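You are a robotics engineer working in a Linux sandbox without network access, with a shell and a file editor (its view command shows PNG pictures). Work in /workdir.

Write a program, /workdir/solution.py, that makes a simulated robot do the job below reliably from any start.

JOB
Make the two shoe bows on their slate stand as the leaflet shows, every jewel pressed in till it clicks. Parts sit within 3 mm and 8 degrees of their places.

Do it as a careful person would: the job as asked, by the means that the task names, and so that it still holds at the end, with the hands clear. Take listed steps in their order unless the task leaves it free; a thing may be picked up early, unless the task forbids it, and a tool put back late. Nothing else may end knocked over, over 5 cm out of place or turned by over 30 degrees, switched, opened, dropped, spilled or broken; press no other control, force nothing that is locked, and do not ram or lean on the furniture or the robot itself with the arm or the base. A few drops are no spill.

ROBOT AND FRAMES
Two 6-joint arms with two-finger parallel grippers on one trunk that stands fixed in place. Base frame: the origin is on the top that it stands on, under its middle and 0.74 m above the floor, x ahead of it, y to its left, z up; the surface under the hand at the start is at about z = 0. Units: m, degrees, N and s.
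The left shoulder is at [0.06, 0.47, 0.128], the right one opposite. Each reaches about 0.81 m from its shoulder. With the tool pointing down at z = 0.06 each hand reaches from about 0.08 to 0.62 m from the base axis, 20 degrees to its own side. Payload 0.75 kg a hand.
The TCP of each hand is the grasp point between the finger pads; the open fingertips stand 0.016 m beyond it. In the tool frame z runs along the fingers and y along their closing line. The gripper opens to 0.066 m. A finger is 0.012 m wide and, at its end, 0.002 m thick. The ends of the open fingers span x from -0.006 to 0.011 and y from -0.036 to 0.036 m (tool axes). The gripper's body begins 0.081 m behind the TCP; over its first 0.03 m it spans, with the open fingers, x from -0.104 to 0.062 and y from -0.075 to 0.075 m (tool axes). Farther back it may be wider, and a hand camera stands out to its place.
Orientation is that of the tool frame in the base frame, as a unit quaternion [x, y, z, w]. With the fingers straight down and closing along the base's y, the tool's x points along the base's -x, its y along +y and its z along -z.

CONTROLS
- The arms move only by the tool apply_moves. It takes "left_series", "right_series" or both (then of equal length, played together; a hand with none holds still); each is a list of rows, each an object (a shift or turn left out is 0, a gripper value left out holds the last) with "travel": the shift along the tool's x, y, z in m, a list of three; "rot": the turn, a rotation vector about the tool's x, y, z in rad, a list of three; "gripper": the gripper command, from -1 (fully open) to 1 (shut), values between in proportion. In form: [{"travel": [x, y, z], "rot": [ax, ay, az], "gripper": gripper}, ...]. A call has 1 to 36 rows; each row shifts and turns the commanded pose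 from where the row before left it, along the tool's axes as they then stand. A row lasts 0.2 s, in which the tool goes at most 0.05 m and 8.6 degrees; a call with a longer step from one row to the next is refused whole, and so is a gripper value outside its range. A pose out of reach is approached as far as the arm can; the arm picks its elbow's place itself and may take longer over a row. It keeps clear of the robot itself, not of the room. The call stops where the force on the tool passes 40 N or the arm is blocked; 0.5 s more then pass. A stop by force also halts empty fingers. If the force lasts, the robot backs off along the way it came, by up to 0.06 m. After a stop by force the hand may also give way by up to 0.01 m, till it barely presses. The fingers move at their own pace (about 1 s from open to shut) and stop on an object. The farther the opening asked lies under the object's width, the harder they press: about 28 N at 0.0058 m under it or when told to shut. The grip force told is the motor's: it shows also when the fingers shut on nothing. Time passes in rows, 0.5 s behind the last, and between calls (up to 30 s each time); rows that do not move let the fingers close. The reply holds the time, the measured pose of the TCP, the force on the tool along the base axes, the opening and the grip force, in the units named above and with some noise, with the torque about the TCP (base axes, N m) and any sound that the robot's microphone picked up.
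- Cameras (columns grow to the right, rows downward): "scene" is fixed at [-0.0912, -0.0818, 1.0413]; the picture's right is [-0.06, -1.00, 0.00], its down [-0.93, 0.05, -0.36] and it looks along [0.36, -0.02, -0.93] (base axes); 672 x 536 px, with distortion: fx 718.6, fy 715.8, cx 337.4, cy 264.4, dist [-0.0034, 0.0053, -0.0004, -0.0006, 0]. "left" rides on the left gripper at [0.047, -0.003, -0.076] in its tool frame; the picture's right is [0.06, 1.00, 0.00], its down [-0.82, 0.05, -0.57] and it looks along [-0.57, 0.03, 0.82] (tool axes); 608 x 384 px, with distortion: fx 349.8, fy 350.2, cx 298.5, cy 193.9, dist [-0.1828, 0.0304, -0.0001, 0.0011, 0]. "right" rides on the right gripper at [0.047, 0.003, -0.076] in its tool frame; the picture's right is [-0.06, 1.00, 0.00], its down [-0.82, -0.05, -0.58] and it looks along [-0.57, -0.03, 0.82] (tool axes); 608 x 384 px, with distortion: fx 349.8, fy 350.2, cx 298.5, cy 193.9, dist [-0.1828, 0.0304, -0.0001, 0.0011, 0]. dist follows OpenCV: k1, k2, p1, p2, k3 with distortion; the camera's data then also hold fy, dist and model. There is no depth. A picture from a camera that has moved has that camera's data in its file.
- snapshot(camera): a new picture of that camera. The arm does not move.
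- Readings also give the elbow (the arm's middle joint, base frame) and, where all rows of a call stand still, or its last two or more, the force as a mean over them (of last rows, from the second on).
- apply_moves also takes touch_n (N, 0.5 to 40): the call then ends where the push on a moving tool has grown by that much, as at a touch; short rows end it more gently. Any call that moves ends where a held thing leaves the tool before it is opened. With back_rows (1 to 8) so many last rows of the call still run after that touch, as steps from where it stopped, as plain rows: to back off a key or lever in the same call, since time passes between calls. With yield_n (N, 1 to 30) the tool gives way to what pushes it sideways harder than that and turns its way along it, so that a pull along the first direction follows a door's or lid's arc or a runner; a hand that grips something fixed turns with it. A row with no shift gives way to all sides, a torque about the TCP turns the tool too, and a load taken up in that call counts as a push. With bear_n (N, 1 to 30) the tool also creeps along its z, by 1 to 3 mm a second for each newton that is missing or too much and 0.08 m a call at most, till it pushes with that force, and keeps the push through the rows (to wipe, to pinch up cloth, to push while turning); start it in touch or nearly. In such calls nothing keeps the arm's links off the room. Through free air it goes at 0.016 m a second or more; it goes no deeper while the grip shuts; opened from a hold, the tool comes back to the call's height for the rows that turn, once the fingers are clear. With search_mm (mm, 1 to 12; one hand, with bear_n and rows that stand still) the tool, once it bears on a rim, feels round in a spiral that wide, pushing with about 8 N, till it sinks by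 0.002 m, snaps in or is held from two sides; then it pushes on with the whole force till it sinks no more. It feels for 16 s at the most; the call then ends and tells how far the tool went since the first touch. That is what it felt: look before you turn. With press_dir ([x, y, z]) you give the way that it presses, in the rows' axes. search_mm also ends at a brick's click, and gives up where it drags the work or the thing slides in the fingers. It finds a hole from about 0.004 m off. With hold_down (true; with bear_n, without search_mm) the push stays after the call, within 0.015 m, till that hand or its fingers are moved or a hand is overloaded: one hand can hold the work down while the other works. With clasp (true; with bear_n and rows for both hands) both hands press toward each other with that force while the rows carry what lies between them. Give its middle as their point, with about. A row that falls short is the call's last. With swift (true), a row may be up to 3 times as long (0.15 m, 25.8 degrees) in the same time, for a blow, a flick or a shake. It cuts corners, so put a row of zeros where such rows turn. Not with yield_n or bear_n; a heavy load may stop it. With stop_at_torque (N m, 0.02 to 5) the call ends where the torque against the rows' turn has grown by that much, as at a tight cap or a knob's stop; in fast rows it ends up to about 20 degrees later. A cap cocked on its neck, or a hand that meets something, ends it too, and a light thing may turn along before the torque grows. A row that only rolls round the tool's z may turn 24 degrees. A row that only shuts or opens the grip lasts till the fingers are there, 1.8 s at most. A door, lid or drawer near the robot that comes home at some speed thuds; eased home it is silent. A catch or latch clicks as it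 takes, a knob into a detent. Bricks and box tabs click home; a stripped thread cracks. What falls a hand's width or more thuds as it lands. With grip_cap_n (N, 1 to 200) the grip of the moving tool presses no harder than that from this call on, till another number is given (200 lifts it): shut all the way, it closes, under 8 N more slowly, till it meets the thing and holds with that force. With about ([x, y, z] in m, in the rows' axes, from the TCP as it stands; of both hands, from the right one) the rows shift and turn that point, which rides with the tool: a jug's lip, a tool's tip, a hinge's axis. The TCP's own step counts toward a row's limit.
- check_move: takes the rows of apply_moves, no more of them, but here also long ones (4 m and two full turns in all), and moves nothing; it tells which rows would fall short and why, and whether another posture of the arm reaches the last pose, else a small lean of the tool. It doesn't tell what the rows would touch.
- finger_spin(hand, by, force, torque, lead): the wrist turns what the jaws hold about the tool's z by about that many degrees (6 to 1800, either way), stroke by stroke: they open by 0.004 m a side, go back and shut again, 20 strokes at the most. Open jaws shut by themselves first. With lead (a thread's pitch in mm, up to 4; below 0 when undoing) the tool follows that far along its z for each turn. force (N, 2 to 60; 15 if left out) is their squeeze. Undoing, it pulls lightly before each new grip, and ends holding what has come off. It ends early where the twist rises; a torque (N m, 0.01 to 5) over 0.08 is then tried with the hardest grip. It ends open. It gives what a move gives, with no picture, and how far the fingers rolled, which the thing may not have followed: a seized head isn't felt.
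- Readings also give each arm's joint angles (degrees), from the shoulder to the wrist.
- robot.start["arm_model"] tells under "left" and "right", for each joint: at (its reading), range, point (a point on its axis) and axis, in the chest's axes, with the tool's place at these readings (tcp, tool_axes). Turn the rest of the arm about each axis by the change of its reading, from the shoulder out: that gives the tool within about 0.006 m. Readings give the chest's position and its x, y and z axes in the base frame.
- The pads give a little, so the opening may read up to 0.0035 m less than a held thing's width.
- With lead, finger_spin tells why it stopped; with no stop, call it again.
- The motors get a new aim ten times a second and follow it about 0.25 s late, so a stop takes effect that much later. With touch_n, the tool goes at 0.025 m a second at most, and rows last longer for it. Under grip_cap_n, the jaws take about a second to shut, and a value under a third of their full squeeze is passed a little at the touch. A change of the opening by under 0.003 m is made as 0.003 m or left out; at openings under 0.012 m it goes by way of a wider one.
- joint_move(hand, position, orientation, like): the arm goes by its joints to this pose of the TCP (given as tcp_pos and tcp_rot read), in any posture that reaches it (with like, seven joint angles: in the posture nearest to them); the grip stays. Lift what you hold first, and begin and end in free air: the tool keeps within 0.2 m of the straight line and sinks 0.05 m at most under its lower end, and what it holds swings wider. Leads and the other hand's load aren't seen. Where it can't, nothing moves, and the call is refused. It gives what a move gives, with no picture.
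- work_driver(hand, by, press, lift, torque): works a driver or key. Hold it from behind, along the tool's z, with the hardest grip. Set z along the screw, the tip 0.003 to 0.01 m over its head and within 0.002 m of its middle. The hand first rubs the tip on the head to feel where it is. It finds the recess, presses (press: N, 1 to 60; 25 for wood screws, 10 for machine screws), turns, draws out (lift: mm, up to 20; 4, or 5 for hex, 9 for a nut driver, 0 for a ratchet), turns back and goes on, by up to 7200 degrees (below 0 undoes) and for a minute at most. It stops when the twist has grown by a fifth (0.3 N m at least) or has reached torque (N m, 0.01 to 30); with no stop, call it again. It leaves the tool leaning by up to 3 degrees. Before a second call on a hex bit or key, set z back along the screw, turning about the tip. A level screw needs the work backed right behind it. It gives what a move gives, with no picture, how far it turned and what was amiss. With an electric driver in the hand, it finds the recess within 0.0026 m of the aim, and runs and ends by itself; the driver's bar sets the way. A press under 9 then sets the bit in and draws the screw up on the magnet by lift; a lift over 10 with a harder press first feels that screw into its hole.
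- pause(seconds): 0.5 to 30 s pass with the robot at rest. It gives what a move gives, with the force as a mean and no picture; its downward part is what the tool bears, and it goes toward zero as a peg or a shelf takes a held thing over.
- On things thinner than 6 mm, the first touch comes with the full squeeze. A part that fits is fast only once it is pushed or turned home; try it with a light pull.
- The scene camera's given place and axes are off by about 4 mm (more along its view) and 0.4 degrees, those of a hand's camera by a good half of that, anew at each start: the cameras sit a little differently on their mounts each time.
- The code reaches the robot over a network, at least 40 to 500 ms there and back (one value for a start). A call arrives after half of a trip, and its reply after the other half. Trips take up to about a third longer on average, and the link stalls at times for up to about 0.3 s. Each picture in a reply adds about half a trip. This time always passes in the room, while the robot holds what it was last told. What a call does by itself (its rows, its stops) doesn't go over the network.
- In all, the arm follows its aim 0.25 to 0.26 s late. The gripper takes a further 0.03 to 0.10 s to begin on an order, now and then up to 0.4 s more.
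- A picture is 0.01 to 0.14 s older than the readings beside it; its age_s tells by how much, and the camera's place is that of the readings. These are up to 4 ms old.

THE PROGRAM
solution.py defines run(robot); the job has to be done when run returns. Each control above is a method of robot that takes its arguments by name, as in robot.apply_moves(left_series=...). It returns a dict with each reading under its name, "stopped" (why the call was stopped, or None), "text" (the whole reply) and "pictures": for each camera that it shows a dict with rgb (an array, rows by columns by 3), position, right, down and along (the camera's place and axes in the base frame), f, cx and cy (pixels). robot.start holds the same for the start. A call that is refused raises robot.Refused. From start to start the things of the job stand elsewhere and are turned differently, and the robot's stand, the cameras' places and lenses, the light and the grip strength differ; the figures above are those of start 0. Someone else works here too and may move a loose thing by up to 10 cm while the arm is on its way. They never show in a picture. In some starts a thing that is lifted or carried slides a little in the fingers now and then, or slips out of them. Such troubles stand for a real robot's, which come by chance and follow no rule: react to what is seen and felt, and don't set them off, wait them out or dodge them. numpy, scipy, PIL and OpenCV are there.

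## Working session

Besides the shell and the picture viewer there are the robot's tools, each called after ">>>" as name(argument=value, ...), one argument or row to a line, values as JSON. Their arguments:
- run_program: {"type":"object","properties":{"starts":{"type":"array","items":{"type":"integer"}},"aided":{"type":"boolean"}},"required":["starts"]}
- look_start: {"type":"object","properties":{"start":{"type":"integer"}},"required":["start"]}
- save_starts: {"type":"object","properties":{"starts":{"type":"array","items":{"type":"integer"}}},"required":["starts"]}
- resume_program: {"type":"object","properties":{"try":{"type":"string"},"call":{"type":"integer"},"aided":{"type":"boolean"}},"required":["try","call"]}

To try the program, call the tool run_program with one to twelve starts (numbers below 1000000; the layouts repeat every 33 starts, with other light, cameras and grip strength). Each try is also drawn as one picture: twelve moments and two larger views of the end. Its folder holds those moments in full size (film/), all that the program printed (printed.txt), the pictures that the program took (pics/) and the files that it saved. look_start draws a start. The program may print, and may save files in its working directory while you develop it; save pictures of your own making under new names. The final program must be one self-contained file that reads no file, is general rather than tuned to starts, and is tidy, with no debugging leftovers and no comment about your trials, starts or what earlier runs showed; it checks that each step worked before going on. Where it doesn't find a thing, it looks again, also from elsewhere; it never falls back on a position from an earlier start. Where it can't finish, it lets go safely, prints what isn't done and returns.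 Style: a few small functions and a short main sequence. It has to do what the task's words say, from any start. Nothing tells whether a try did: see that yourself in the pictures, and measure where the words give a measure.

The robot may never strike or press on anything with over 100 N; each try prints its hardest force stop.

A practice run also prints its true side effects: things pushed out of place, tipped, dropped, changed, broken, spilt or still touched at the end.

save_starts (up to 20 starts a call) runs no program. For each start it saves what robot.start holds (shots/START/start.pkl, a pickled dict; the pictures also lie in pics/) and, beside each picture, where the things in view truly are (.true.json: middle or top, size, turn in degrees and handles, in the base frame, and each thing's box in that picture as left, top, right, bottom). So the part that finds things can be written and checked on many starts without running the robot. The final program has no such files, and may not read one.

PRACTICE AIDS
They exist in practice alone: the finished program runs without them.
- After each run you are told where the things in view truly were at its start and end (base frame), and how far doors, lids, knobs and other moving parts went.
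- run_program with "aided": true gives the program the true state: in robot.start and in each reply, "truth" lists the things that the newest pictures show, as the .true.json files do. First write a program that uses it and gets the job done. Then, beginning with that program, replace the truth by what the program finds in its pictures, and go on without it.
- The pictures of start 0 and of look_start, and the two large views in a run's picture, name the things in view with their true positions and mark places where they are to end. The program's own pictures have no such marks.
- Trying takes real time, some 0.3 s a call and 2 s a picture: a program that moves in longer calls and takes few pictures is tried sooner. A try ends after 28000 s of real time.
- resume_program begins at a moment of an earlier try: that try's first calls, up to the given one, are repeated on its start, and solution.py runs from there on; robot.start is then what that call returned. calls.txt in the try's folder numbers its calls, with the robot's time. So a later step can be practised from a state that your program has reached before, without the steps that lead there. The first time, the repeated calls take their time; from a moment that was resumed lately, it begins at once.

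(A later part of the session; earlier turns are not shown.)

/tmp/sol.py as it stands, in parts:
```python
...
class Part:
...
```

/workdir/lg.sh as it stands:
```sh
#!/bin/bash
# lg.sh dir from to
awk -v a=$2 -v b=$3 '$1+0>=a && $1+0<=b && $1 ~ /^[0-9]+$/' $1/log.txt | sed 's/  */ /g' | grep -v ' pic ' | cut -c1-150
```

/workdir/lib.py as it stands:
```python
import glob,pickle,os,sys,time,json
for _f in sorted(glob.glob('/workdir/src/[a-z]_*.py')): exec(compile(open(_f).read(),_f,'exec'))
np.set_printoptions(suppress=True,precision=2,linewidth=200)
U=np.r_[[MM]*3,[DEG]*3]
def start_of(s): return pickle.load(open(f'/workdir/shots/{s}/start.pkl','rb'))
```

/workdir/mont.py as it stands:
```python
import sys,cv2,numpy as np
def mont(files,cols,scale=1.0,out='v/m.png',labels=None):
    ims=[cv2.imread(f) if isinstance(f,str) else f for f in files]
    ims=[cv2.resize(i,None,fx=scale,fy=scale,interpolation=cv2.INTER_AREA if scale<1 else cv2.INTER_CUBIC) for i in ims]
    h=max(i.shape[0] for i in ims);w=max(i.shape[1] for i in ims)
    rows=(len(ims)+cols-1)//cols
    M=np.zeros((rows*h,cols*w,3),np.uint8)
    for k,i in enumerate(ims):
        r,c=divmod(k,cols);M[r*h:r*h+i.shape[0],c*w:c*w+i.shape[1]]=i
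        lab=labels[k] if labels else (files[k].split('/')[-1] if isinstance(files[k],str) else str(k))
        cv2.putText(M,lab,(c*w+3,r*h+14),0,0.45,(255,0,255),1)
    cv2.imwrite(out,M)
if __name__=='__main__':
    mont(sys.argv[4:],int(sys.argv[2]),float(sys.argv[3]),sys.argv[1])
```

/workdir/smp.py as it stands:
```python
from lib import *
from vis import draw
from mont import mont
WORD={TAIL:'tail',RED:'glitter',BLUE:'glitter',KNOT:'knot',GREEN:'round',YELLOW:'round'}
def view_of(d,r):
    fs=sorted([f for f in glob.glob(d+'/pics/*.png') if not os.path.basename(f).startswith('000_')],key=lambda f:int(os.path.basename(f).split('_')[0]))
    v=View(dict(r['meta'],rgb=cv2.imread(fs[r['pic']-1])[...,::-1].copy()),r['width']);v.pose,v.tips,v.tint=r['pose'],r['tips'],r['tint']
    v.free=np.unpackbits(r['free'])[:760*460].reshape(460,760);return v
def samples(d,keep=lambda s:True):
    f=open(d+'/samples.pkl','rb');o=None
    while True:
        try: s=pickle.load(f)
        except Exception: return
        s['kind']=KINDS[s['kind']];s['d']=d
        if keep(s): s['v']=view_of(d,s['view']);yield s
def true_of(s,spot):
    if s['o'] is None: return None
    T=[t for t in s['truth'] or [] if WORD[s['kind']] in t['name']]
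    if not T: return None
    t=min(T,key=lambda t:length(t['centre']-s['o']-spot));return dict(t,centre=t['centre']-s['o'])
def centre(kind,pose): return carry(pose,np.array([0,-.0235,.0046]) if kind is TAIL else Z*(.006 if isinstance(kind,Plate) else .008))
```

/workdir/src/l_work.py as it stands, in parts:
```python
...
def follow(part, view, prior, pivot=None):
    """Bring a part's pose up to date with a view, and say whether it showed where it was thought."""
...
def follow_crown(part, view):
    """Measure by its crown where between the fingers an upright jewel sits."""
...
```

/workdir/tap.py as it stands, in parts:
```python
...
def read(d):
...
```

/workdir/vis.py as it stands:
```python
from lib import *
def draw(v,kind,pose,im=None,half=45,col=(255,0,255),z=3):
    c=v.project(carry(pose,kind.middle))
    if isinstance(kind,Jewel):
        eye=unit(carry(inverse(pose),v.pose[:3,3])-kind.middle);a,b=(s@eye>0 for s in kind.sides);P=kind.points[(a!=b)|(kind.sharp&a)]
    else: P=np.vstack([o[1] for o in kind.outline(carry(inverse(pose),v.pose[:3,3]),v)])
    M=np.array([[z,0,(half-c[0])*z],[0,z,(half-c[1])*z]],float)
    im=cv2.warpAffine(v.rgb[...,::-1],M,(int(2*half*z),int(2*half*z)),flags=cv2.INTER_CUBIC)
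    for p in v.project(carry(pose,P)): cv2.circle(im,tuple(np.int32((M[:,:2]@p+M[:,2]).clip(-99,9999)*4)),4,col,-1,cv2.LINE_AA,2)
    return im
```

>>> run_program(
  starts=[0,1,5,2,3,4,10,13],
  aided=true,
)

```text
start 0: the program ran to its end; ended at 463 s after 283 calls; force stops 0; side effects: none; picture: runs/019_start0/film.png
truly, at the start (base frame, m): ribbon tail middle [0.241, 0.161, 0.015], turned -121.0 degrees; glitter bow middle [0.4, -0.453, 0.016], turned -102.0 degrees; ribbon tail middle [0.275, -0.339, 0.015], turned -32.0 degrees; glitter bow middle [0.43, 0.199, 0.016], turned 38.0 degrees; knot jewel middle [0.468, 0.086, 0.018], turned -174.0 degrees; knot jewel middle [0.416, -0.211, 0.018], turned -54.0 degrees; round jewel middle [0.367, 0.089, 0.018], turned 134.0 degrees; round jewel middle [0.429, 0.114, 0.018], turned 77.0 degrees; round jewel middle [0.37, -0.11, 0.018], turned 67.0 degrees; round jewel middle [0.461, -0.204, 0.018], turned -104.0 degrees; round jewel middle [0.427, 0.044, 0.018], turned 133.0 degrees; round jewel middle [0.396, -0.011, 0.018], turned -54.0 degrees; round jewel middle [0.467, 0.036, 0.018], turned 44.0 degrees; round jewel middle [0.39, 0.036, 0.018], turned 90.0 degrees; slate bow stand middle [0.283, -0.08, 0.028], turned -90.0 degrees; bow project board middle [0.345, -0.08, 0.005], turned -90.0 degrees
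truly, at the end (base frame, m): ribbon tail middle [0.278, 0.002, 0.027], turned -90.0 degrees; glitter bow middle [0.277, 0.0, 0.037], turned -89.0 degrees; ribbon tail middle [0.278, -0.163, 0.027], turned -90.0 degrees; glitter bow middle [0.301, -0.163, 0.037], turned 90.0 degrees; knot jewel middle [0.468, 0.086, 0.018], turned -174.0 degrees; knot jewel middle [0.416, -0.211, 0.018], turned -54.0 degrees; round jewel middle [0.367, 0.089, 0.018], turned 134.0 degrees; round jewel middle [0.429, 0.114, 0.018], turned 77.0 degrees; round jewel middle [0.37, -0.11, 0.018], turned 68.0 degrees; round jewel middle [0.461, -0.204, 0.018], turned -104.0 degrees; round jewel middle [0.427, 0.044, 0.018], turned 134.0 degrees; round jewel middle [0.396, -0.011, 0.018], turned -54.0 degrees; round jewel middle [0.467, 0.036, 0.018], turned 44.0 degrees; round jewel middle [0.39, 0.036, 0.018], turned 90.0 degrees; slate bow stand middle [0.283, -0.08, 0.028], turned -90.0 degrees; bow project board middle [0.345, -0.08, 0.005], turned -90.0 degrees

start 1: the program ran to its end; ended at 912 s after 408 calls; force stops 1, the hardest at 47 N; side effects: none; picture: runs/019_start1/film.png
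truly, at the start (base frame, m): ribbon tail middle [0.186, 0.272, 0.011], turned 87.0 degrees; glitter bow middle [0.393, -0.338, 0.016], turned -105.0 degrees; ribbon tail middle [0.264, -0.34, 0.015], turned 89.0 degrees; glitter bow middle [0.438, 0.29, 0.016], turned -101.0 degrees; knot jewel middle [0.42, 0.12, 0.018], turned -90.0 degrees; knot jewel middle [0.472, 0.048, 0.018], turned 96.0 degrees; round jewel middle [0.395, 0.17, 0.018], turned 130.0 degrees; round jewel middle [0.421, -0.133, 0.018], turned -154.0 degrees; round jewel middle [0.376, -0.229, 0.018], turned 57.0 degrees; round jewel middle [0.478, -0.061, 0.018], turned 57.0 degrees; round jewel middle [0.482, 0.106, 0.018], turned 37.0 degrees; round jewel middle [0.392, -0.039, 0.018], turned 32.0 degrees; round jewel middle [0.43, 0.167, 0.018], turned -90.0 degrees; round jewel middle [0.38, 0.092, 0.018], turned 48.0 degrees; slate bow stand middle [0.283, -0.03, 0.028], turned -90.0 degrees; bow project board middle [0.345, -0.03, 0.005], turned -90.0 degrees
truly, at the end (base frame, m): ribbon tail middle [0.387, 0.163, 0.027], turned -87.0 degrees; glitter bow middle [0.411, 0.165, 0.037], turned -93.0 degrees; ribbon tail middle [0.395, -0.002, 0.027], turned -88.0 degrees; glitter bow middle [0.419, -0.001, 0.037], turned -82.0 degrees; knot jewel middle [0.418, -0.001, 0.048], turned 93.0 degrees; round jewel middle [0.457, 0.193, 0.018], turned -1.0 degrees; round jewel middle [0.421, -0.133, 0.018], turned -154.0 degrees; round jewel middle [0.376, -0.229, 0.018], turned 57.0 degrees; round jewel middle [0.468, -0.02, 0.018], turned -107.0 degrees; napkin middle [0.341, 0.561, 0.016], its own corners [[0.477, 0.559, 0.001], [0.377, 0.519, 0.002], [0.251, 0.622, 0.001], [0.357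, 0.683, 0.001]], 31% lying open; blue t-shirt middle [0.379, -0.645, 0.036], its own corners (two of the hem, then the upper outer ends) [[0.375, -0.566, 0.005], [0.383, -0.638, 0.005], [0.281, -0.694, 0.005], [0.456, -0.59, 0.005]], the middle of its top edge [0.356, -0.729, 0.009], 20% lying open; laundry tub middle [0.37, -0.642, 0.045], turned 0.0 degrees; slate bow stand middle [0.397, 0.081, 0.028], turned -87.0 degrees; bow project board middle [0.345, -0.03, 0.005], turned -90.0 degrees

start 5: the program ran to its end; ended at 690 s after 468 calls; force stops 0; side effects: none; picture: runs/019_start5/film.png
truly, at the start (base frame, m): ribbon tail middle [0.196, 0.139, 0.013], turned -28.0 degrees; glitter bow middle [0.434, -0.463, 0.016], turned -123.0 degrees; ribbon tail middle [0.234, -0.472, 0.015], turned 24.0 degrees; glitter bow middle [0.457, 0.146, 0.016], turned -128.0 degrees; knot jewel middle [0.438, -0.21, 0.018], turned 155.0 degrees; knot jewel middle [0.443, -0.277, 0.018], turned 54.0 degrees; round jewel middle [0.364, -0.059, 0.018], turned -40.0 degrees; round jewel middle [0.48, -0.047, 0.018], turned -148.0 degrees; round jewel middle [0.352, -0.382, 0.018], turned 64.0 degrees; round jewel middle [0.42, -0.037, 0.018], turned -105.0 degrees; round jewel middle [0.461, -0.325, 0.018], turned 66.0 degrees; round jewel middle [0.395, -0.226, 0.018], turned -117.0 degrees; round jewel middle [0.401, 0.02, 0.018], turned -142.0 degrees; round jewel middle [0.39, -0.267, 0.018], turned 90.0 degrees; slate bow stand middle [0.283, -0.18, 0.028], turned -90.0 degrees; bow project board middle [0.345, -0.18, 0.005], turned -90.0 degrees
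truly, at the end (base frame, m): ribbon tail middle [0.277, -0.097, 0.027], turned -90.0 degrees; glitter bow middle [0.301, -0.097, 0.037], turned -90.0 degrees; ribbon tail middle [0.278, -0.264, 0.027], turned -89.0 degrees; glitter bow middle [0.302, -0.264, 0.037], turned 89.0 degrees; knot jewel middle [0.301, -0.097, 0.048], turned -90.0 degrees; knot jewel middle [0.301, -0.263, 0.048], turned 90.0 degrees; round jewel middle [0.302, -0.238, 0.048], turned -100.0 degrees; round jewel middle [0.301, -0.123, 0.048], turned -105.0 degrees; round jewel middle [0.302, -0.29, 0.048], turned 49.0 degrees; round jewel middle [0.301, -0.071, 0.048], turned -77.0 degrees; round jewel middle [0.301, -0.314, 0.048], turned 65.0 degrees; round jewel middle [0.301, -0.147, 0.048], turned -135.0 degrees; round jewel middle [0.301, -0.047, 0.048], turned 171.0 degrees; round jewel middle [0.302, -0.214, 0.048], turned 90.0 degrees; napkin middle [0.34, 0.411, 0.016], its own corners [[0.476, 0.409, 0.001], [0.377, 0.37, 0.002], [0.25, 0.472, 0.001], [0.356, 0.533, 0.001]], 31% lying open; slate bow stand middle [0.283, -0.18, 0.028], turned -90.0 degrees

start 2: the program ran to its end; ended at 668 s after 472 calls; force stops 0; side effects: none; picture: runs/019_start2/film.png
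truly, at the start (base frame, m): ribbon tail middle [0.175, 0.07, 0.009], turned 31.0 degrees; glitter bow middle [0.436, -0.54, 0.016], turned -152.0 degrees; ribbon tail middle [0.255, -0.457, 0.015], turned -19.0 degrees; glitter bow middle [0.48, 0.131, 0.016], turned 142.0 degrees; knot jewel middle [0.407, -0.169, 0.018], turned -164.0 degrees; knot jewel middle [0.452, -0.331, 0.018], turned 116.0 degrees; round jewel middle [0.393, -0.07, 0.018], turned 84.0 degrees; round jewel middle [0.458, -0.379, 0.018], turned -131.0 degrees; round jewel middle [0.394, -0.378, 0.018], turned 3.0 degrees; round jewel middle [0.442, -0.225, 0.018], turned 99.0 degrees; round jewel middle [0.404, -0.017, 0.018], turned 77.0 degrees; round jewel middle [0.365, -0.335, 0.018], turned -107.0 degrees; round jewel middle [0.478, -0.049, 0.018], turned 73.0 degrees; round jewel middle [0.366, -0.159, 0.018], turned 16.0 degrees; bow project board middle [0.345, -0.18, 0.005], turned -90.0 degrees; slate bow stand middle [0.283, -0.18, 0.028], turned -90.0 degrees
truly, at the end (base frame, m): ribbon tail middle [0.278, -0.097, 0.027], turned -90.0 degrees; glitter bow middle [0.301, -0.098, 0.037], turned -90.0 degrees; ribbon tail middle [0.278, -0.264, 0.027], turned -89.0 degrees; glitter bow middle [0.302, -0.263, 0.037], turned 89.0 degrees; knot jewel middle [0.301, -0.097, 0.048], turned 89.0 degrees; knot jewel middle [0.301, -0.263, 0.048], turned 90.0 degrees; round jewel middle [0.3, -0.072, 0.048], turned 36.0 degrees; round jewel middle [0.301, -0.289, 0.048], turned -148.0 degrees; round jewel middle [0.302, -0.237, 0.048], turned -12.0 degrees; round jewel middle [0.301, -0.124, 0.048], turned 72.0 degrees; round jewel middle [0.3, -0.048, 0.048], turned 91.0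 degrees; round jewel middle [0.301, -0.313, 0.048], turned -18.0 degrees; round jewel middle [0.301, -0.148, 0.048], turned 89.0 degrees; round jewel middle [0.303, -0.213, 0.048], turned 106.0 degrees; napkin middle [0.341, 0.411, 0.016], its own corners [[0.477, 0.409, 0.001], [0.377, 0.369, 0.002], [0.251, 0.472, 0.001], [0.357, 0.533, 0.001]], 31% lying open; slate bow stand middle [0.283, -0.18, 0.028], turned -90.0 degrees

start 3: the program ran to its end; ended at 890 s after 554 calls; force stops 0; side effects: none; picture: runs/019_start3/film.png
truly, at the start (base frame, m): ribbon tail middle [0.24, 0.265, 0.015], turned -171.0 degrees; glitter bow middle [0.473, -0.387, 0.016], turned -54.0 degrees; ribbon tail middle [0.21, -0.37, 0.015], turned 121.0 degrees; glitter bow middle [0.411, 0.281, 0.016], turned -23.0 degrees; knot jewel middle [0.412, 0.051, 0.018], turned -24.0 degrees; knot jewel middle [0.495, -0.191, 0.014], turned -87.0 degrees; round jewel middle [0.367, -0.232, 0.018], turned -13.0 degrees; round jewel middle [0.406, -0.22, 0.018], turned 24.0 degrees; round jewel middle [0.399, -0.162, 0.018], turned -29.0 degrees; round jewel middle [0.46, 0.008, 0.018], turned -108.0 degrees; round jewel middle [0.504, -0.078, 0.009], turned 40.0 degrees; round jewel middle [0.386, -0.024, 0.018], turned -109.0 degrees; round jewel middle [0.468, -0.131, 0.018], turned 44.0 degrees; round jewel middle [0.37, -0.294, 0.018], turned 19.0 degrees; slate bow stand middle [0.283, -0.08, 0.028], turned -90.0 degrees; bow project board middle [0.345, -0.08, 0.005], turned -90.0 degrees
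truly, at the end (base frame, m): ribbon tail middle [0.277, 0.002, 0.027], turned -90.0 degrees; glitter bow middle [0.301, 0.002, 0.037], turned 90.0 degrees; ribbon tail middle [0.278, -0.163, 0.027], turned -90.0 degrees; glitter bow middle [0.301, -0.164, 0.037], turned 91.0 degrees; knot jewel middle [0.301, 0.003, 0.048], turned 91.0 degrees; knot jewel middle [0.301, -0.163, 0.048], turned 91.0 degrees; round jewel middle [0.301, -0.19, 0.048], turned -57.0 degrees; round jewel middle [0.301, -0.138, 0.048], turned -15.0 degrees; round jewel middle [0.301, -0.024, 0.048], turned -75.0 degrees; round jewel middle [0.301, 0.028, 0.048], turned -151.0 degrees; round jewel middle [0.301, -0.048, 0.048], turned 39.0 degrees; round jewel middle [0.301, 0.052, 0.048], turned -110.0 degrees; round jewel middle [0.3, -0.114, 0.048], turned 28.0 degrees; round jewel middle [0.302, -0.214, 0.048], turned 17.0 degrees; napkin middle [0.34, 0.511, 0.016], its own corners [[0.476, 0.509, 0.001], [0.377, 0.47, 0.002], [0.25, 0.572, 0.001], [0.356, 0.633, 0.001]], 31% lying open; slate bow stand middle [0.283, -0.08, 0.028], turned -90.0 degrees

start 4: the program ran to its end; ended at 940 s after 524 calls; force stops 0; side effects: none; picture: runs/019_start4/film.png
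truly, at the start (base frame, m): ribbon tail middle [0.2, 0.166, 0.014], turned -61.0 degrees; glitter bow middle [0.445, -0.366, 0.016], turned -114.0 degrees; ribbon tail middle [0.191, -0.319, 0.012], turned -157.0 degrees; glitter bow middle [0.354, 0.278, 0.016], turned -55.0 degrees; knot jewel middle [0.467, -0.259, 0.018], turned 79.0 degrees; round jewel middle [0.376, 0.05, 0.018], turned 161.0 degrees; round jewel middle [0.505, -0.199, 0.007], turned -109.0 degrees; round jewel middle [0.358, -0.307, 0.018], turned -54.0 degrees; round jewel middle [0.481, -0.095, 0.018], turned -2.0 degrees; round jewel middle [0.483, -0.045, 0.018], turned 160.0 degrees; round jewel middle [0.39, -0.051, 0.018], turned 90.0 degrees; round jewel middle [0.449, -0.211, 0.018], turned 167.0 degrees; round jewel middle [0.365, -0.162, 0.018], turned -152.0 degrees; slate bow stand middle [0.283, -0.08, 0.028], turned -90.0 degrees; bow project board middle [0.345, -0.08, 0.005], turned -90.0 degrees; bow leaflet middle [0.61, -0.08, 0.133], turned -90.0 degrees
truly, at the end (base frame, m): ribbon tail middle [0.277, 0.002, 0.027], turned -89.0 degrees; glitter bow middle [0.302, 0.003, 0.037], turned -88.0 degrees; ribbon tail middle [0.278, -0.163, 0.027], turned -90.0 degrees; glitter bow middle [0.301, -0.164, 0.037], turned -90.0 degrees; knot jewel middle [0.301, 0.003, 0.048], turned 91.0 degrees; knot jewel middle [0.301, -0.163, 0.048], turned 90.0 degrees; round jewel middle [0.301, 0.029, 0.048], turned 102.0 degrees; round jewel middle [0.301, -0.138, 0.048], turned 127.0 degrees; round jewel middle [0.301, -0.19, 0.048], turned -84.0 degrees; round jewel middle [0.302, -0.023, 0.048], turned 14.0 degrees; round jewel middle [0.3, 0.053, 0.048], turned 172.0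 degrees; round jewel middle [0.303, -0.047, 0.048], turned 76.0 degrees; round jewel middle [0.301, -0.214, 0.048], turned 166.0 degrees; round jewel middle [0.302, -0.114, 0.048], turned -62.0 degrees; napkin middle [0.34, 0.511, 0.016], its own corners [[0.476, 0.509, 0.001], [0.377, 0.47, 0.002], [0.25, 0.572, 0.001], [0.356, 0.633, 0.001]], 31% lying open; blue t-shirt middle [0.38, -0.695, 0.036], its own corners (two of the hem, then the upper outer ends) [[0.375, -0.616, 0.005], [0.383, -0.688, 0.005], [0.281, -0.744, 0.005], [0.456, -0.64, 0.005]], the middle of its top edge [0.357, -0.779, 0.009], 20% lying open

start 10: the program ran to its end; ended at 1046 s after 674 calls; force stops 0; side effects: none; picture: runs/019_start10/film.png
truly, at the start (base frame, m): ribbon tail middle [0.088, 0.121, 0.005], turned -154.0 degrees; glitter bow middle [0.473, -0.428, 0.016], turned 149.0 degrees; ribbon tail middle [0.274, -0.298, 0.015], turned -179.0 degrees; glitter bow middle [0.371, 0.29, 0.016], turned 101.0 degrees; knot jewel middle [0.509, -0.066, 0.014], turned -90.0 degrees; knot jewel middle [0.419, -0.264, 0.018], turned -179.0 degrees; round jewel middle [0.363, -0.07, 0.018], turned -46.0 degrees; round jewel middle [0.467, 0.139, 0.018], turned 170.0 degrees; round jewel middle [0.39, -0.213, 0.018], turned -14.0 degrees; round jewel middle [0.45, -0.061, 0.018], turned -89.0 degrees; round jewel middle [0.423, -0.008, 0.018], turned 18.0 degrees; round jewel middle [0.37, -0.171, 0.018], turned -104.0 degrees; round jewel middle [0.452, 0.08, 0.018], turned 151.0 degrees; round jewel middle [0.37, 0.082, 0.018], turned -46.0 degrees; slate bow stand middle [0.283, -0.08, 0.028], turned -90.0 degrees; bow project board middle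 [0.345, -0.08, 0.005], turned -90.0 degrees
truly, at the end (base frame, m): ribbon tail middle [0.277, 0.003, 0.027], turned -89.0 degrees; glitter bow middle [0.3, 0.004, 0.037], turned 90.0 degrees; ribbon tail middle [0.278, -0.162, 0.027], turned -90.0 degrees; glitter bow middle [0.301, -0.163, 0.037], turned -90.0 degrees; knot jewel middle [0.301, 0.003, 0.048], turned -90.0 degrees; knot jewel middle [0.301, -0.163, 0.048], turned 90.0 degrees; round jewel middle [0.3, -0.022, 0.049], turned 86.0 degrees; round jewel middle [0.3, 0.03, 0.048], turned -145.0 degrees; round jewel middle [0.301, -0.189, 0.048], turned -59.0 degrees; round jewel middle [0.301, -0.137, 0.048], turned -168.0 degrees; round jewel middle [0.301, -0.113, 0.048], turned 18.0 degrees; round jewel middle [0.301, -0.213, 0.048], turned -116.0 degrees; round jewel middle [0.3, -0.046, 0.048], turned -177.0 degrees; round jewel middle [0.3, 0.054, 0.048], turned -17.0 degrees; napkin middle [0.34, 0.511, 0.016], its own corners [[0.476, 0.509, 0.001], [0.377, 0.47, 0.002], [0.25, 0.572, 0.001], [0.356, 0.633, 0.001]], 31% lying open; slate bow stand middle [0.283, -0.08, 0.028], turned -90.0 degrees

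start 13: the program ran to its end; ended at 722 s after 489 calls; force stops 0; side effects: none; picture: runs/019_start13/film.png
truly, at the start (base frame, m): ribbon tail middle [0.233, 0.147, 0.015], turned 58.0 degrees; glitter bow middle [0.413, -0.508, 0.016], turned 71.0 degrees; ribbon tail middle [0.275, -0.443, 0.015], turned 176.0 degrees; glitter bow middle [0.441, 0.15, 0.016], turned 44.0 degrees; knot jewel middle [0.471, 0.018, 0.018], turned -117.0 degrees; knot jewel middle [0.434, -0.381, 0.018], turned 16.0 degrees; round jewel middle [0.37, -0.085, 0.018], turned -128.0 degrees; round jewel middle [0.473, -0.364, 0.018], turned -133.0 degrees; round jewel middle [0.395, -0.189, 0.018], turned 26.0 degrees; round jewel middle [0.493, -0.252, 0.008], turned 82.0 degrees; round jewel middle [0.418, -0.103, 0.018], turned 173.0 degrees; round jewel middle [0.366, -0.135, 0.018], turned -41.0 degrees; round jewel middle [0.418, -0.255, 0.018], turned 144.0 degrees; round jewel middle [0.363, -0.185, 0.018], turned -88.0 degrees; slate bow stand middle [0.283, -0.18, 0.028], turned -90.0 degrees; bow project board middle [0.345, -0.18, 0.005], turned -90.0 degrees
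truly, at the end (base frame, m): ribbon tail middle [0.277, -0.099, 0.027], turned -90.0 degrees; glitter bow middle [0.301, -0.099, 0.037], turned 90.0 degrees; ribbon tail middle [0.278, -0.264, 0.027], turned -90.0 degrees; glitter bow middle [0.3, -0.265, 0.037], turned 90.0 degrees; knot jewel middle [0.301, -0.098, 0.048], turned -90.0 degrees; knot jewel middle [0.3, -0.264, 0.048], turned 90.0 degrees; round jewel middle [0.301, -0.073, 0.048], turned -173.0 degrees; round jewel middle [0.301, -0.291, 0.048], turned -148.0 degrees; round jewel middle [0.301, -0.125, 0.048], turned -19.0 degrees; round jewel middle [0.3, -0.239, 0.048], turned -5.0 degrees; round jewel middle [0.301, -0.049, 0.048], turned 159.0 degrees; round jewel middle [0.301, -0.149, 0.048], turned -72.0 degrees; round jewel middle [0.301, -0.315, 0.048], turned 144.0 degrees; round jewel middle [0.3, -0.215, 0.048], turned 17.0 degrees; napkin middle [0.34, 0.411, 0.016], its own corners [[0.476, 0.409, 0.001], [0.377, 0.37, 0.002], [0.25, 0.472, 0.001], [0.356, 0.533, 0.001]], 31% lying open; slate bow stand middle [0.283, -0.181, 0.028], turned -90.0 degrees
```

```bash
cd /workdir; for s in 0 1 2 3 4 5 10 13; do echo "== $s"; grep -E "TROUBLE|CRASH|END|TOPPRESS|ANGLE|SLATE|stage|False" runs/019_start$s/log.txt | cut -c1-170; done
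```

```text
== 0
 42 SLATE [0.1 0.0 0.0 y-0.0 t0.0]
 93 TROUBLE the right arm stopped in row 5 (right hand): the held thing left the tool; the commanded pose is now the measured one
132 SLATE [0.2 -0.2 0.0 y-0.0 t0.0]
132 MOVE blue bow [147.1 279.2 9.8 y38.4 t0.2] left stage [-160.0 68.9 0.0 y0.0 t0.0] lean 0 -> 0 grip [0.  0.  2.5] 0.9s
165 TROUBLE no way is seen to bring the red bow to its place
204 SLATE [0.1 0.1 0.0 y-0.0 t0.0]
204 TROUBLE no way is seen to bring the red bow to its place
243 SLATE [0.1 0.0 0.0 y0.0 t0.0]
243 TROUBLE a red bow is not to be seen
282 SLATE [0.0 -0.2 0.0 y-0.0 t0.0]
282 TROUBLE no way is seen to bring the red bow to its place
283 CRASH Traceback (most recent call last):
283 END real 639s cpu 33s
== 1
 42 SLATE [0.0 -0.0 0.0 y-0.0 t0.0]
 42 TROUBLE no way is seen to bring the tail to its place
 81 SLATE [-0.1 -0.0 0.0 y-0.0 t0.0]
173   thread False entered 0.3
230 TROUBLE the left arm fell short
233 TROUBLE the left arm stopped in row 9 (left hand): the force on the tool passed its limit at 47 N (the readings are from after the stop); the commanded pose is now th
272 SLATE [-0.3 0.4 0.0 y0.0 t0.0]
299 TROUBLE the left arm stopped in row 3 (left hand): the held thing left the tool; the commanded pose is now the measured one
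338 SLATE [114.4 110.9 0.0 y2.5 t0.0]
360 TROUBLE no way is seen to bring the knot jewel to its place
399 SLATE [113.9 110.8 0.0 y2.5 t0.0]
405 TROUBLE no way is seen to bring the knot jewel to its place
408 CRASH Traceback (most recent call last):
408 END real 1327s cpu 133s
== 2
 42 SLATE [-0.0 -0.0 0.0 y0.0 t0.0]
104 MOVE blue bow [196.9 311.1 10.3 y142.4 t1.2] left stage [-160.0 255.7 0.0 y-60.0 t0.0] lean 1 -> 0 grip [0.  0.  2.5] 0.9s
441 ANGLE blue bow -1.7 T[ 19 -83  37] y89 t0
451 ANGLE blue bow -1.9 T[ 19 -83  37] y88 t0
461 ANGLE blue bow -2.0 T[ 19 -83  37] y88 t0
471 ANGLE red bow -0.1 T[18 82 37] y-90 t0
472 END real 1135s cpu 24s
== 3
 42 SLATE [-0.0 -0.0 0.0 y-0.0 t0.0]
111 MOVE blue bow [127.8 361.0 10.1 y156.9 t1.6] left stage [-160.0 155.3 0.0 y0.0 t0.0] lean 2 -> 0 grip [0. 0. 4.] 0.9s
197 MOVE knot jewel [208.4 -111.7 7.1 y93.0 t29.9] right stage [-159.8 -4.3 0.0 y-30.0 t5.0] lean 1 -> 25 grip [0.   0.5  6.37] 1.6s
313   TOPPRESS 1
467 MOVE yellow jewel [216.1 2.0 14.6 y154.0 t139.6] right stage [140.0 188.4 20.3 y-90.0 t100.0] lean 11 -> 50 grip [-1.    0.    3.77] 3.1s
486 MOVE yellow jewel [141.5 185.9 19.4 y177.5 t90.0] left stage [140.0 -3.8 10.1 y-90.0 t10.0] lean 40 -> 40 grip [-0.77  0.    6.14] 2.3s
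539 ANGLE blue bow 2.1 T[ 18 -83  37] y92 t0
551 ANGLE blue bow 0.6 T[ 18 -84  37] y91 t0
553 ANGLE red bow -0.3 T[18 82 37] y90 t0
554 END real 1518s cpu 50s
== 4
 42 SLATE [0.1 -0.0 0.0 y-0.0 t0.0]
 94 MOVE blue bow [71.0 358.0 10.4 y124.9 t0.9] left stage [-160.0 134.3 0.0 y-60.0 t0.0] lean 1 -> 0 grip [0.  0.  2.5] 0.9s
297 MOVE green jewel [215.0 -116.9 6.9 y-108.9 t90.0] right stage [140.0 67.4 17.4 y-90.0 t95.0] lean 30 -> 25 grip [-0.87  0.    5.  ] 4.0s
315 MOVE green jewel [140.1 67.5 16.9 y-4.9 t90.0] left stage [139.5 -24.8 10.1 y-60.0 t10.0] lean 40 -> 40 grip [-0.77  0.    6.14] 2.9s
487 ANGLE blue bow -0.6 T[ 18 -84  37] y-90 t0
490 ANGLE red bow 5.9 T[18 83 37] y-84 t0
500 ANGLE red bow 2.8 T[19 83 37] y-87 t0
510 ANGLE red bow 2.3 T[18 83 37] y-88 t0
524 END real 1509s cpu 37s
== 5
 42 SLATE [0.0 -0.0 0.0 y-0.0 t0.0]
110 MOVE blue bow [174.0 326.2 9.9 y52.4 t0.4] left stage [-160.0 107.4 0.0 y-120.0 t0.0] lean 0 -> 0 grip [0.  0.  2.5] 0.9s
193   snap_in False snaps 0 entered 0.1
455 ANGLE blue bow -0.8 T[ 19 -84  37] y89 t0
457 ANGLE red bow 2.4 T[18 83 37] y-87 t0
467 ANGLE red bow -0.1 T[18 83 37] y-90 t0
468 END real 1176s cpu 25s
== 10
 42 SLATE [-0.1 -0.0 0.0 y-0.0 t0.0]
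 59 TROUBLE the right arm stopped in row 4 (right hand): the held thing left the tool; the commanded pose is now the measured one
 98 SLATE [-0.0 -0.4 0.0 y-0.0 t0.0]
105 TROUBLE no way is seen to bring the tail to its place
144 SLATE [-0.1 -0.2 0.0 y0.0 t0.0]
195   thread False entered 1.7
210 MOVE blue bow [87.8 370.2 10.0 y100.9 t1.2] left stage [-160.0 149.8 0.0 y30.0 t0.0] lean 1 -> 0 grip [0. 0. 4.] 0.9s
231 TROUBLE the right arm stopped in row 5 (right hand): the held thing left the tool; the commanded pose is now the measured one
270 SLATE [-0.1 0.1 0.0 y0.0 t0.0]
351 MOVE knot jewel [219.0 13.8 17.9 y91.3 t120.3] right stage [136.5 203.7 24.5 y-30.0 t95.0] lean 15 -> 40 grip [0.   3.54 9.04] 5.2s
370 MOVE knot jewel [136.6 200.6 24.0 y146.0 t90.0] left stage [140.5 210.6 10.1 y-30.0 t10.0] lean 50 -> 30 grip [-0.   -0.32  5.12] 4.1s
671 ANGLE blue bow -0.4 T[ 18 -83  37] y-90 t0
673 ANGLE red bow -0.4 T[17 84 37] y90 t0
674 END real 1819s cpu 115s
== 13
 42 SLATE [-0.0 -0.0 0.0 y0.0 t0.0]
112 MOVE blue bow [158.4 330.1 9.9 y44.1 t0.7] left stage [-160.0 236.8 0.0 y30.0 t0.0] lean 1 -> 0 grip [0.  0.  2.5] 0.9s
463 ANGLE blue bow 0.1 T[ 17 -85  37] y90 t0
465 ANGLE red bow -1.7 T[18 81 37] y89 t0
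477 ANGLE red bow -1.7 T[18 81 37] y89 t0
488 ANGLE red bow -0.7 T[18 81 37] y90 t0
489 END real 1254s cpu 25s
```

```bash
cd /workdir; ./lg.sh runs/019_start1 205 236; echo; ./lg.sh runs/019_start1 272 302; grep -A14 "^ 42 STOCK" runs/019_start1/log.txt | head -5;  grep -A14 "^ 81 STOCK" runs/019_start1/log.txt | head -5; grep -A14 "^272 STOCK" runs/019_start1/log.txt
```

```text
205 sink 1.5 [ 13.26 -81.06 50.59] F [ 0.1 -1.7 8.2]
205 touch: moved [ 0.48 -0.85 -5.45] [ 0.1 -1.7 8.2]
205 REST dz 0.3
206 crown True d [-0.3 0. 0. ] [12.7 -84.1 46.3 y-89.9 t0.1] T[ 13 -82 54] y91 t1
206 follow blue bow True sh0.84/107 d [-0.42 0.53 0.84 0.21 -0.2 0.32] [17.1 -82.1 31.8 y-89.9 t0.3] T[ 18 -82 37] y-90 t0
206 place [17.6 -82.8 40.0 y-90.0 t0.0] MISS [-4.92 -1.3 6.28]
207 swoop [-0.57 -0.71 1.49 -0.08 -0.03 0.03] el32
208 swoop [-0.63 -0.26 -2.44 0.07 0.28 0.01] el32
209 swoop [ 0.69 0.82 -0.5 0.08 -0.19 0.11] el32
210 swoop [ 0.59 0.72 -0.3 0.08 -0.19 0.1 ] el32
211 crown True d [ 0. -0. 0.] [17.8 -81.9 49.9 y-89.9 t0.2] T[ 18 -79 58] y90 t1
211 follow blue bow True sh0.82/97 d [ 0.17 0.79 0.77 0.16 -0.22 -0.06] [17.3 -82.2 31.8 y-90.0 t0.3] T[ 18 -82 37] y-90 t0
211 place [17.7 -82.8 40.0 y-90.0 t0.0] MISS [0.09 0.85 9.95]
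212 swoop [ 0.87 -0.79 2.1 -0.28 0.06 -0.24] el31
213 swoop [-0.05 0.62 -0.77 0.24 -0.03 0.05] el32
214 crown True d [0. 0. 0.] [17.5 -81.9 49.2 y-90.0 t0.2] T[ 18 -79 57] y90 t1
214 follow blue bow True sh0.80/99 d [ 0.14 0.83 0.9 0.11 -0.27 0.03] [17.4 -82.1 31.9 y-89.9 t0.3] T[ 18 -82 37] y-90 t0
214 place [17.9 -82.8 40.0 y-90.0 t0.0] MISS [-0.38 0.93 9.19]
215 swoop [ 0.18 0.55 -0.42 0.23 0.12 -0. ] el31
216 crown True d [-0.15 -0. 0. ] [18.0 -82.0 49.3 y-90.0 t0.3] T[ 18 -80 57] y90 t0
216 follow blue bow True sh0.83/101 d [ 0.23 0.93 0.71 0.14 -0.28 0. ] [17.7 -82.0 31.7 y-89.9 t0.3] T[ 18 -82 37] y-90 t0
216 place [18.0 -82.6 40.0 y-90.0 t0.0] MISS [-0.02 0.56 9.31]
217 sink 4.3 [ 18.27 -79.91 51. ] F [ 0.7 -0.6 4. ]
218 sink 1.5 [ 18.32 -80. 51.02] F [-0.2 3.4 4.7]
219 sink 1.5 [ 18.21 -81.35 50.14] F [ 0.1 -2.1 2.4]
220 sink 1.5 [ 17.73 -82.19 47.92] F [ 1.8 -3.9 1.9]
221 sink 1.5 [ 17.95 -82.1 47.12] F [ 0.9 -2.4 1.5]
222 sink 1.5 [ 17.72 -82.01 46.13] F [-2. 4. 2.8]
223 sink 1.5 [ 17.87 -82.35 46.07] F [ 0.9 -1.4 6.7]
223 touch: moved [-0.17 -3.5 -7.86] [ 0.9 -1.4 6.7]
230 TROUBLE the left arm fell short
231 lift: moved [-1.8 6.32 17.57]
232 swoop [-4.59 -0.15 22.02 -1.4 1.28 1.75] el45
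233 TROUBLE the left arm stopped in row 9 (left hand): the force on the tool passed its limit at 47 N (the readings are from after the stop); the comm
234 grip 30.0 -> 29.7 [135.21 24.4 38.69] F [-3. 4.1 -0.2]
235 lift: moved [ 0.36 0.34 36.04]

272 SLATE [-0.3 0.4 0.0 y0.0 t0.0]
272 tipped? [144. 18. 20.] 0.59 knot jewel [141.0 17.0 26.4 y-9.2 t163.4] T[136 29 48] y93 t0
278 tipped? [139.17 17.67 19.69] 0.45 knot jewel [131.9 26.9 26.6 y89.9 t58.1] T[136 29 48] y93 t0
278 tipped? [158. 14. 20.] 0.43 knot jewel [170.9 25.8 28.9 y-72.1 t118.9] T[136 29 48] y93 t0
278 tipped? [96. 48. 20.] 0.81 knot jewel [90.7 51.3 29.1 y-106.5 t180.0] T[136 29 48] y93 t0
285 tipped? [90.67 51.33 22.07] 0.62 knot jewel [92.0 51.8 28.9 y70.5 t180.0] T[136 29 48] y93 t0
285 tipped? [ 240. -204. 12.] 0.45 knot jewel [248.2 -190.1 18.2 y7.7 t90.0] T[136 29 48] y93 t0
285 tipped? [240. 222. 12.] 0.22 knot jewel [248.3 205.9 19.4 y162.7 t103.4] T[183 172 18] y-88 t0
285 tipped? [ 86. 178. 12.] 0.82 knot jewel [86.3 168.8 34.9 y-61.7 t180.0] T[183 172 18] y-88 t0
291 tipped? [ 86.33 168.83 27.86] 1.03 knot jewel [86.5 168.5 33.7 y113.4 t180.0] T[183 172 18] y-88 t0
291 STOCK 43s missing [] 
291 MOVE knot jewel [183.3 171.3 10.0 y93.0 t0.0] left final [18.0 82.6 40.0 y-90.0 t0.0] lean 0 -> 0 grip [0. 0. 5.] 0.1s
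292 swoop [ 7.07 0.65 -8.97 -0.29 -0.94 -1.86] el53
293 follow knot jewel True sc1.55 d [0.33 0.17 0. 0. 0. 0. ] [183.7 171.5 10.0 y-87.0 t0.0] T[183 172 18] y-88 t0
294 grip 44.0 -> 44.4 [187.01 168.48 26.6 ] F [-1.1 0.4 0.7]
295 swoop [-2.66 -2.81 -3.21 0.06 0.16 -0.23] el54
296 swoop [-1.28 -0.32 0.27 0.05 0.15 -0.1 ] el54
297 sink 14.3 [183.07 171.07 21.96] F [-3.4 3.3 14.3]
298 grip 0.0 -> 25.5 [183.16 170.07 22.22] F [-3.9 4.7 9.7]
299 TROUBLE the left arm stopped in row 3 (left hand): the held thing left the tool; the commanded pose is now the measured one
300 grip 30.0 -> 30.1 [182.71 170.91 28.98] F [-2.2 1.4 -0.7]
301 lift: moved [ 0.51 -0.3 35.56]
 42 STOCK 4s missing [] 
      tail [-42.0 -310.3 10.1 y89.2 t0.5] 
      tail [-119.7 303.1 2.1 y87.2 t1.5] 
      red bow [109.8 -307.8 10.3 y75.0 t1.0] 
      blue bow [154.6 319.9 10.2 y79.7 t1.6] 
 81 STOCK 4s missing [] 
      tail [-42.1 -310.0 10.4 y89.1 t0.1] 
      tail [-119.2 303.6 1.6 y87.2 t10.5] 
      red bow [109.6 -307.8 10.6 y75.0 t1.2] 
      blue bow [155.0 319.7 10.1 y79.3 t1.2] 
```

View /workdir/runs/019_start1/film.png

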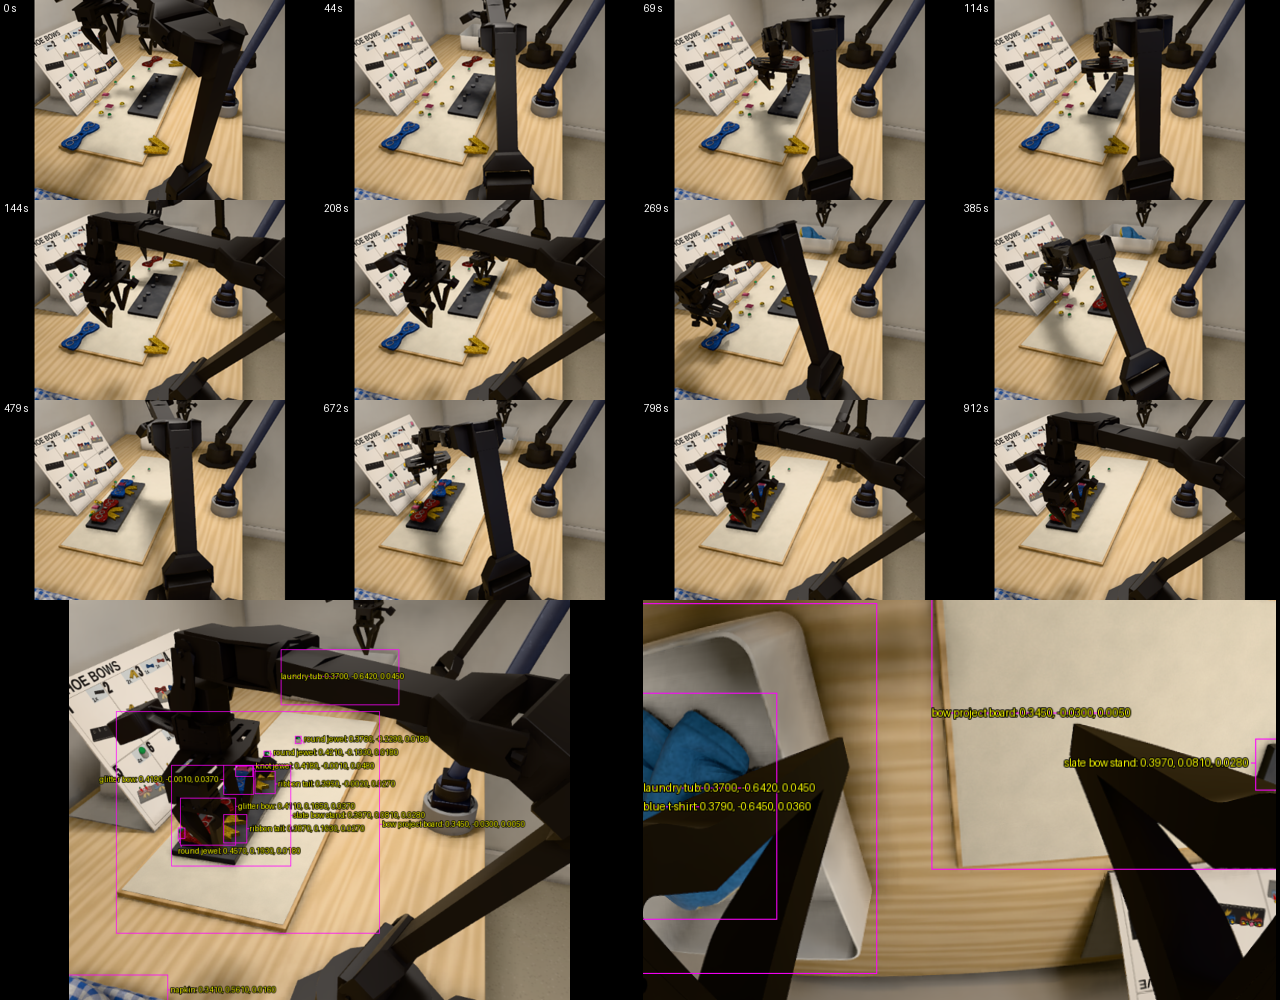

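```bash
cd /workdir; ./lg.sh runs/019_start1 186 204; python3 - <<'E'
from lib import *
from tap import *
st,L=read('runs/019_start1')
for i in range(222,234):
    n,k,r=L[i];print(i+1,n,r.get('left_ft_force'),r.get('left_tcp_pos'),r.get('heard'),r.get('stopped'),[l for l in r['text'].split('\n') if 'reach' in l])
E
cat > sv.py <<'E'
"""sv.py dir n1 n2 ... : draw the follow samples at these call numbers"""
from smp import *
d=sys.argv[1];N=list(map(int,sys.argv[2:]));ims=[];labs=[]
for s in samples(d,lambda s:s['n'] in N and s['tag'] in('follow','crown') and (not os.environ.get('TAG') or s['tag']==os.environ['TAG'])):
    k=s['kind'];v=s['v'];p=Part(k,s['guess']);r=follow(p,v,*s['args']) if s['tag']=='follow' else follow_crown(p,v)
    half=70 if isinstance(k,Jewel) else 210
    v.rgb=np.uint8(255*(v.rgb/255.)**.7*(.6+.4*(v.free[...,None]>0)))
    ims.append(draw(v,k,p.pose,half=half,z=210/half));labs.append('%d %s %s'%(s['n'],k.name,r))
mont(ims,4,.85,'v/m.png',labs)
E
TAG=crown python3 sv.py runs/019_start1 $(seq 190 216)
```

```text
186 lift: moved [-0.36 -1.2 26.79]
187 grip 66.0 -> 66.1 [18.19 82.31 61.15] F [ 0.1 -1.4 -2.6]
188 follow red bow True sh0.75/165 d [ 1.59 0.18 0.21 -0.17 -0.26 -0.25] [18.7 83.6 31.2 y-90.2 t0.3] T[19 84 37] y-90 t0
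188 follow red bow True sh0.75/166 d [-0.02 0.08 0.1 -0.09 -0.14 0.01] [18.7 83.7 31.1 y-90.2 t0.2] T[19 84 37] y-90 t0
188 post True [ 1.14 -0.66 0. ] sh1.00
188 DONE red bow T[19 84 37] y-90 t0 slate [0. 0.] y-90
188 MOVE knot jewel [190.0 77.2 10.0 y96.0 t0.0] left final [17.6 -82.7 40.0 y-90.0 t0.0] lean 20 -> 20 grip [-0.68 0. 7.38] 1.6s
190 swoop [-3.56 0.02 1.1 -0.47 0.24 0.26] el50
191 follow knot jewel True sc1.81 d [-0.83 -1. 0. 0. 0. 0. ] [189.2 76.2 10.0 y-84.0 t0.0] T[189 78 18] y96 t0
192 grip 44.0 -> 44.1 [186.49 78.26 41.06] F [ 0.9 -1.1 1.2]
193 swoop [ 2.8 0.09 1.73 -0.09 -0.27 0.15] el49
194 swoop [ 0.27 0.13 -0.56 0.24 -0.33 -0.29] el50
195 sink 13.4 [188.51 76.74 17.8 ] F [ 0.4 -1.1 2.8]
196 grip 0.0 -> 27.6 [186.89 77.63 14.87] F [-2.4 2.9 1.8]
197 lift: moved [-0.21 0.88 9.26]
197 picked; tips in part [-1.69 0. 4.87]
198 swoop [ 0.49 1.11 -2.26 -0.01 0.07 0.02] el30
199 swoop [-0.05 0.01 -0.46 0.23 0.16 -0.09] el28
200 crown True d [-1.35 0. 0. ] [17.4 -84.0 61.3 y-90.1 t0.4] T[ 18 -81 69] y90 t0
200 follow blue bow True sh0.80/66 d [ 0.41 -0.19 -0.63 0.14 -0.19 -0.27] [17.6 -83.1 30.4 y-90.2 t0.2] T[ 18 -82 37] y-90 t0
200 place [18.0 -82.4 40.0 y-90.0 t0.0] MISS [-0.51 -1.56 21.33]
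201 swoop [ 0.27 0.67 -2.25 0.26 -0.08 -0.2 ] el33
202 swoop [-0.68 -0.81 1.18 0.12 -0.01 0.06] el32
203 sink 4.2 [ 12.81 -80.13 51.51] F [ 1. -1.5 1. ]
204 sink 1.5 [ 12.87 -80.47 51.04] F [ 0. -0.3 2.1]
223 apply_moves [0.9, -1.4, 6.7] [0.3003, -0.1125, 0.0545] None None []
224 apply_moves [-0.6, 2.4, 9.8] [0.3003, -0.1126, 0.0544] None None []
225 apply_moves [3.3, -7.8, 12.0] [0.3001, -0.112, 0.0543] None None []
226 apply_moves [4.1, -9.0, 13.7] [0.3, -0.1118, 0.0543] None None []
227 apply_moves [6.3, -12.6, 14.8] [0.2999, -0.1117, 0.0541] None None []
228 apply_moves [9.2, -19.2, 16.1] [0.2998, -0.1115, 0.0541] None None []
229 apply_moves [8.4, -18.6, 16.6] [0.2994, -0.1109, 0.0533] snap None []
230 joint_move [-0.1, -0.8, -2.8] [0.2986, -0.1101, 0.0535] None None []
231 apply_moves [-1.1, 4.6, -10.8] [0.2978, -0.1045, 0.0713] None None []
232 apply_moves [-10.0, 15.2, 22.2] [0.4178, -0.0002, 0.0537] None None []
233 apply_moves [0.7, -2.3, 1.4] [0.4179, -0.0061, 0.0475] None stopped in row 9 (left hand): the force on the tool passed its limit at 47 N (the readings are from after the stop); the commanded pose is now the measured one []
234 apply_moves [-3.0, 4.1, -0.2] [0.4173, -0.0053, 0.0475] None None []
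```

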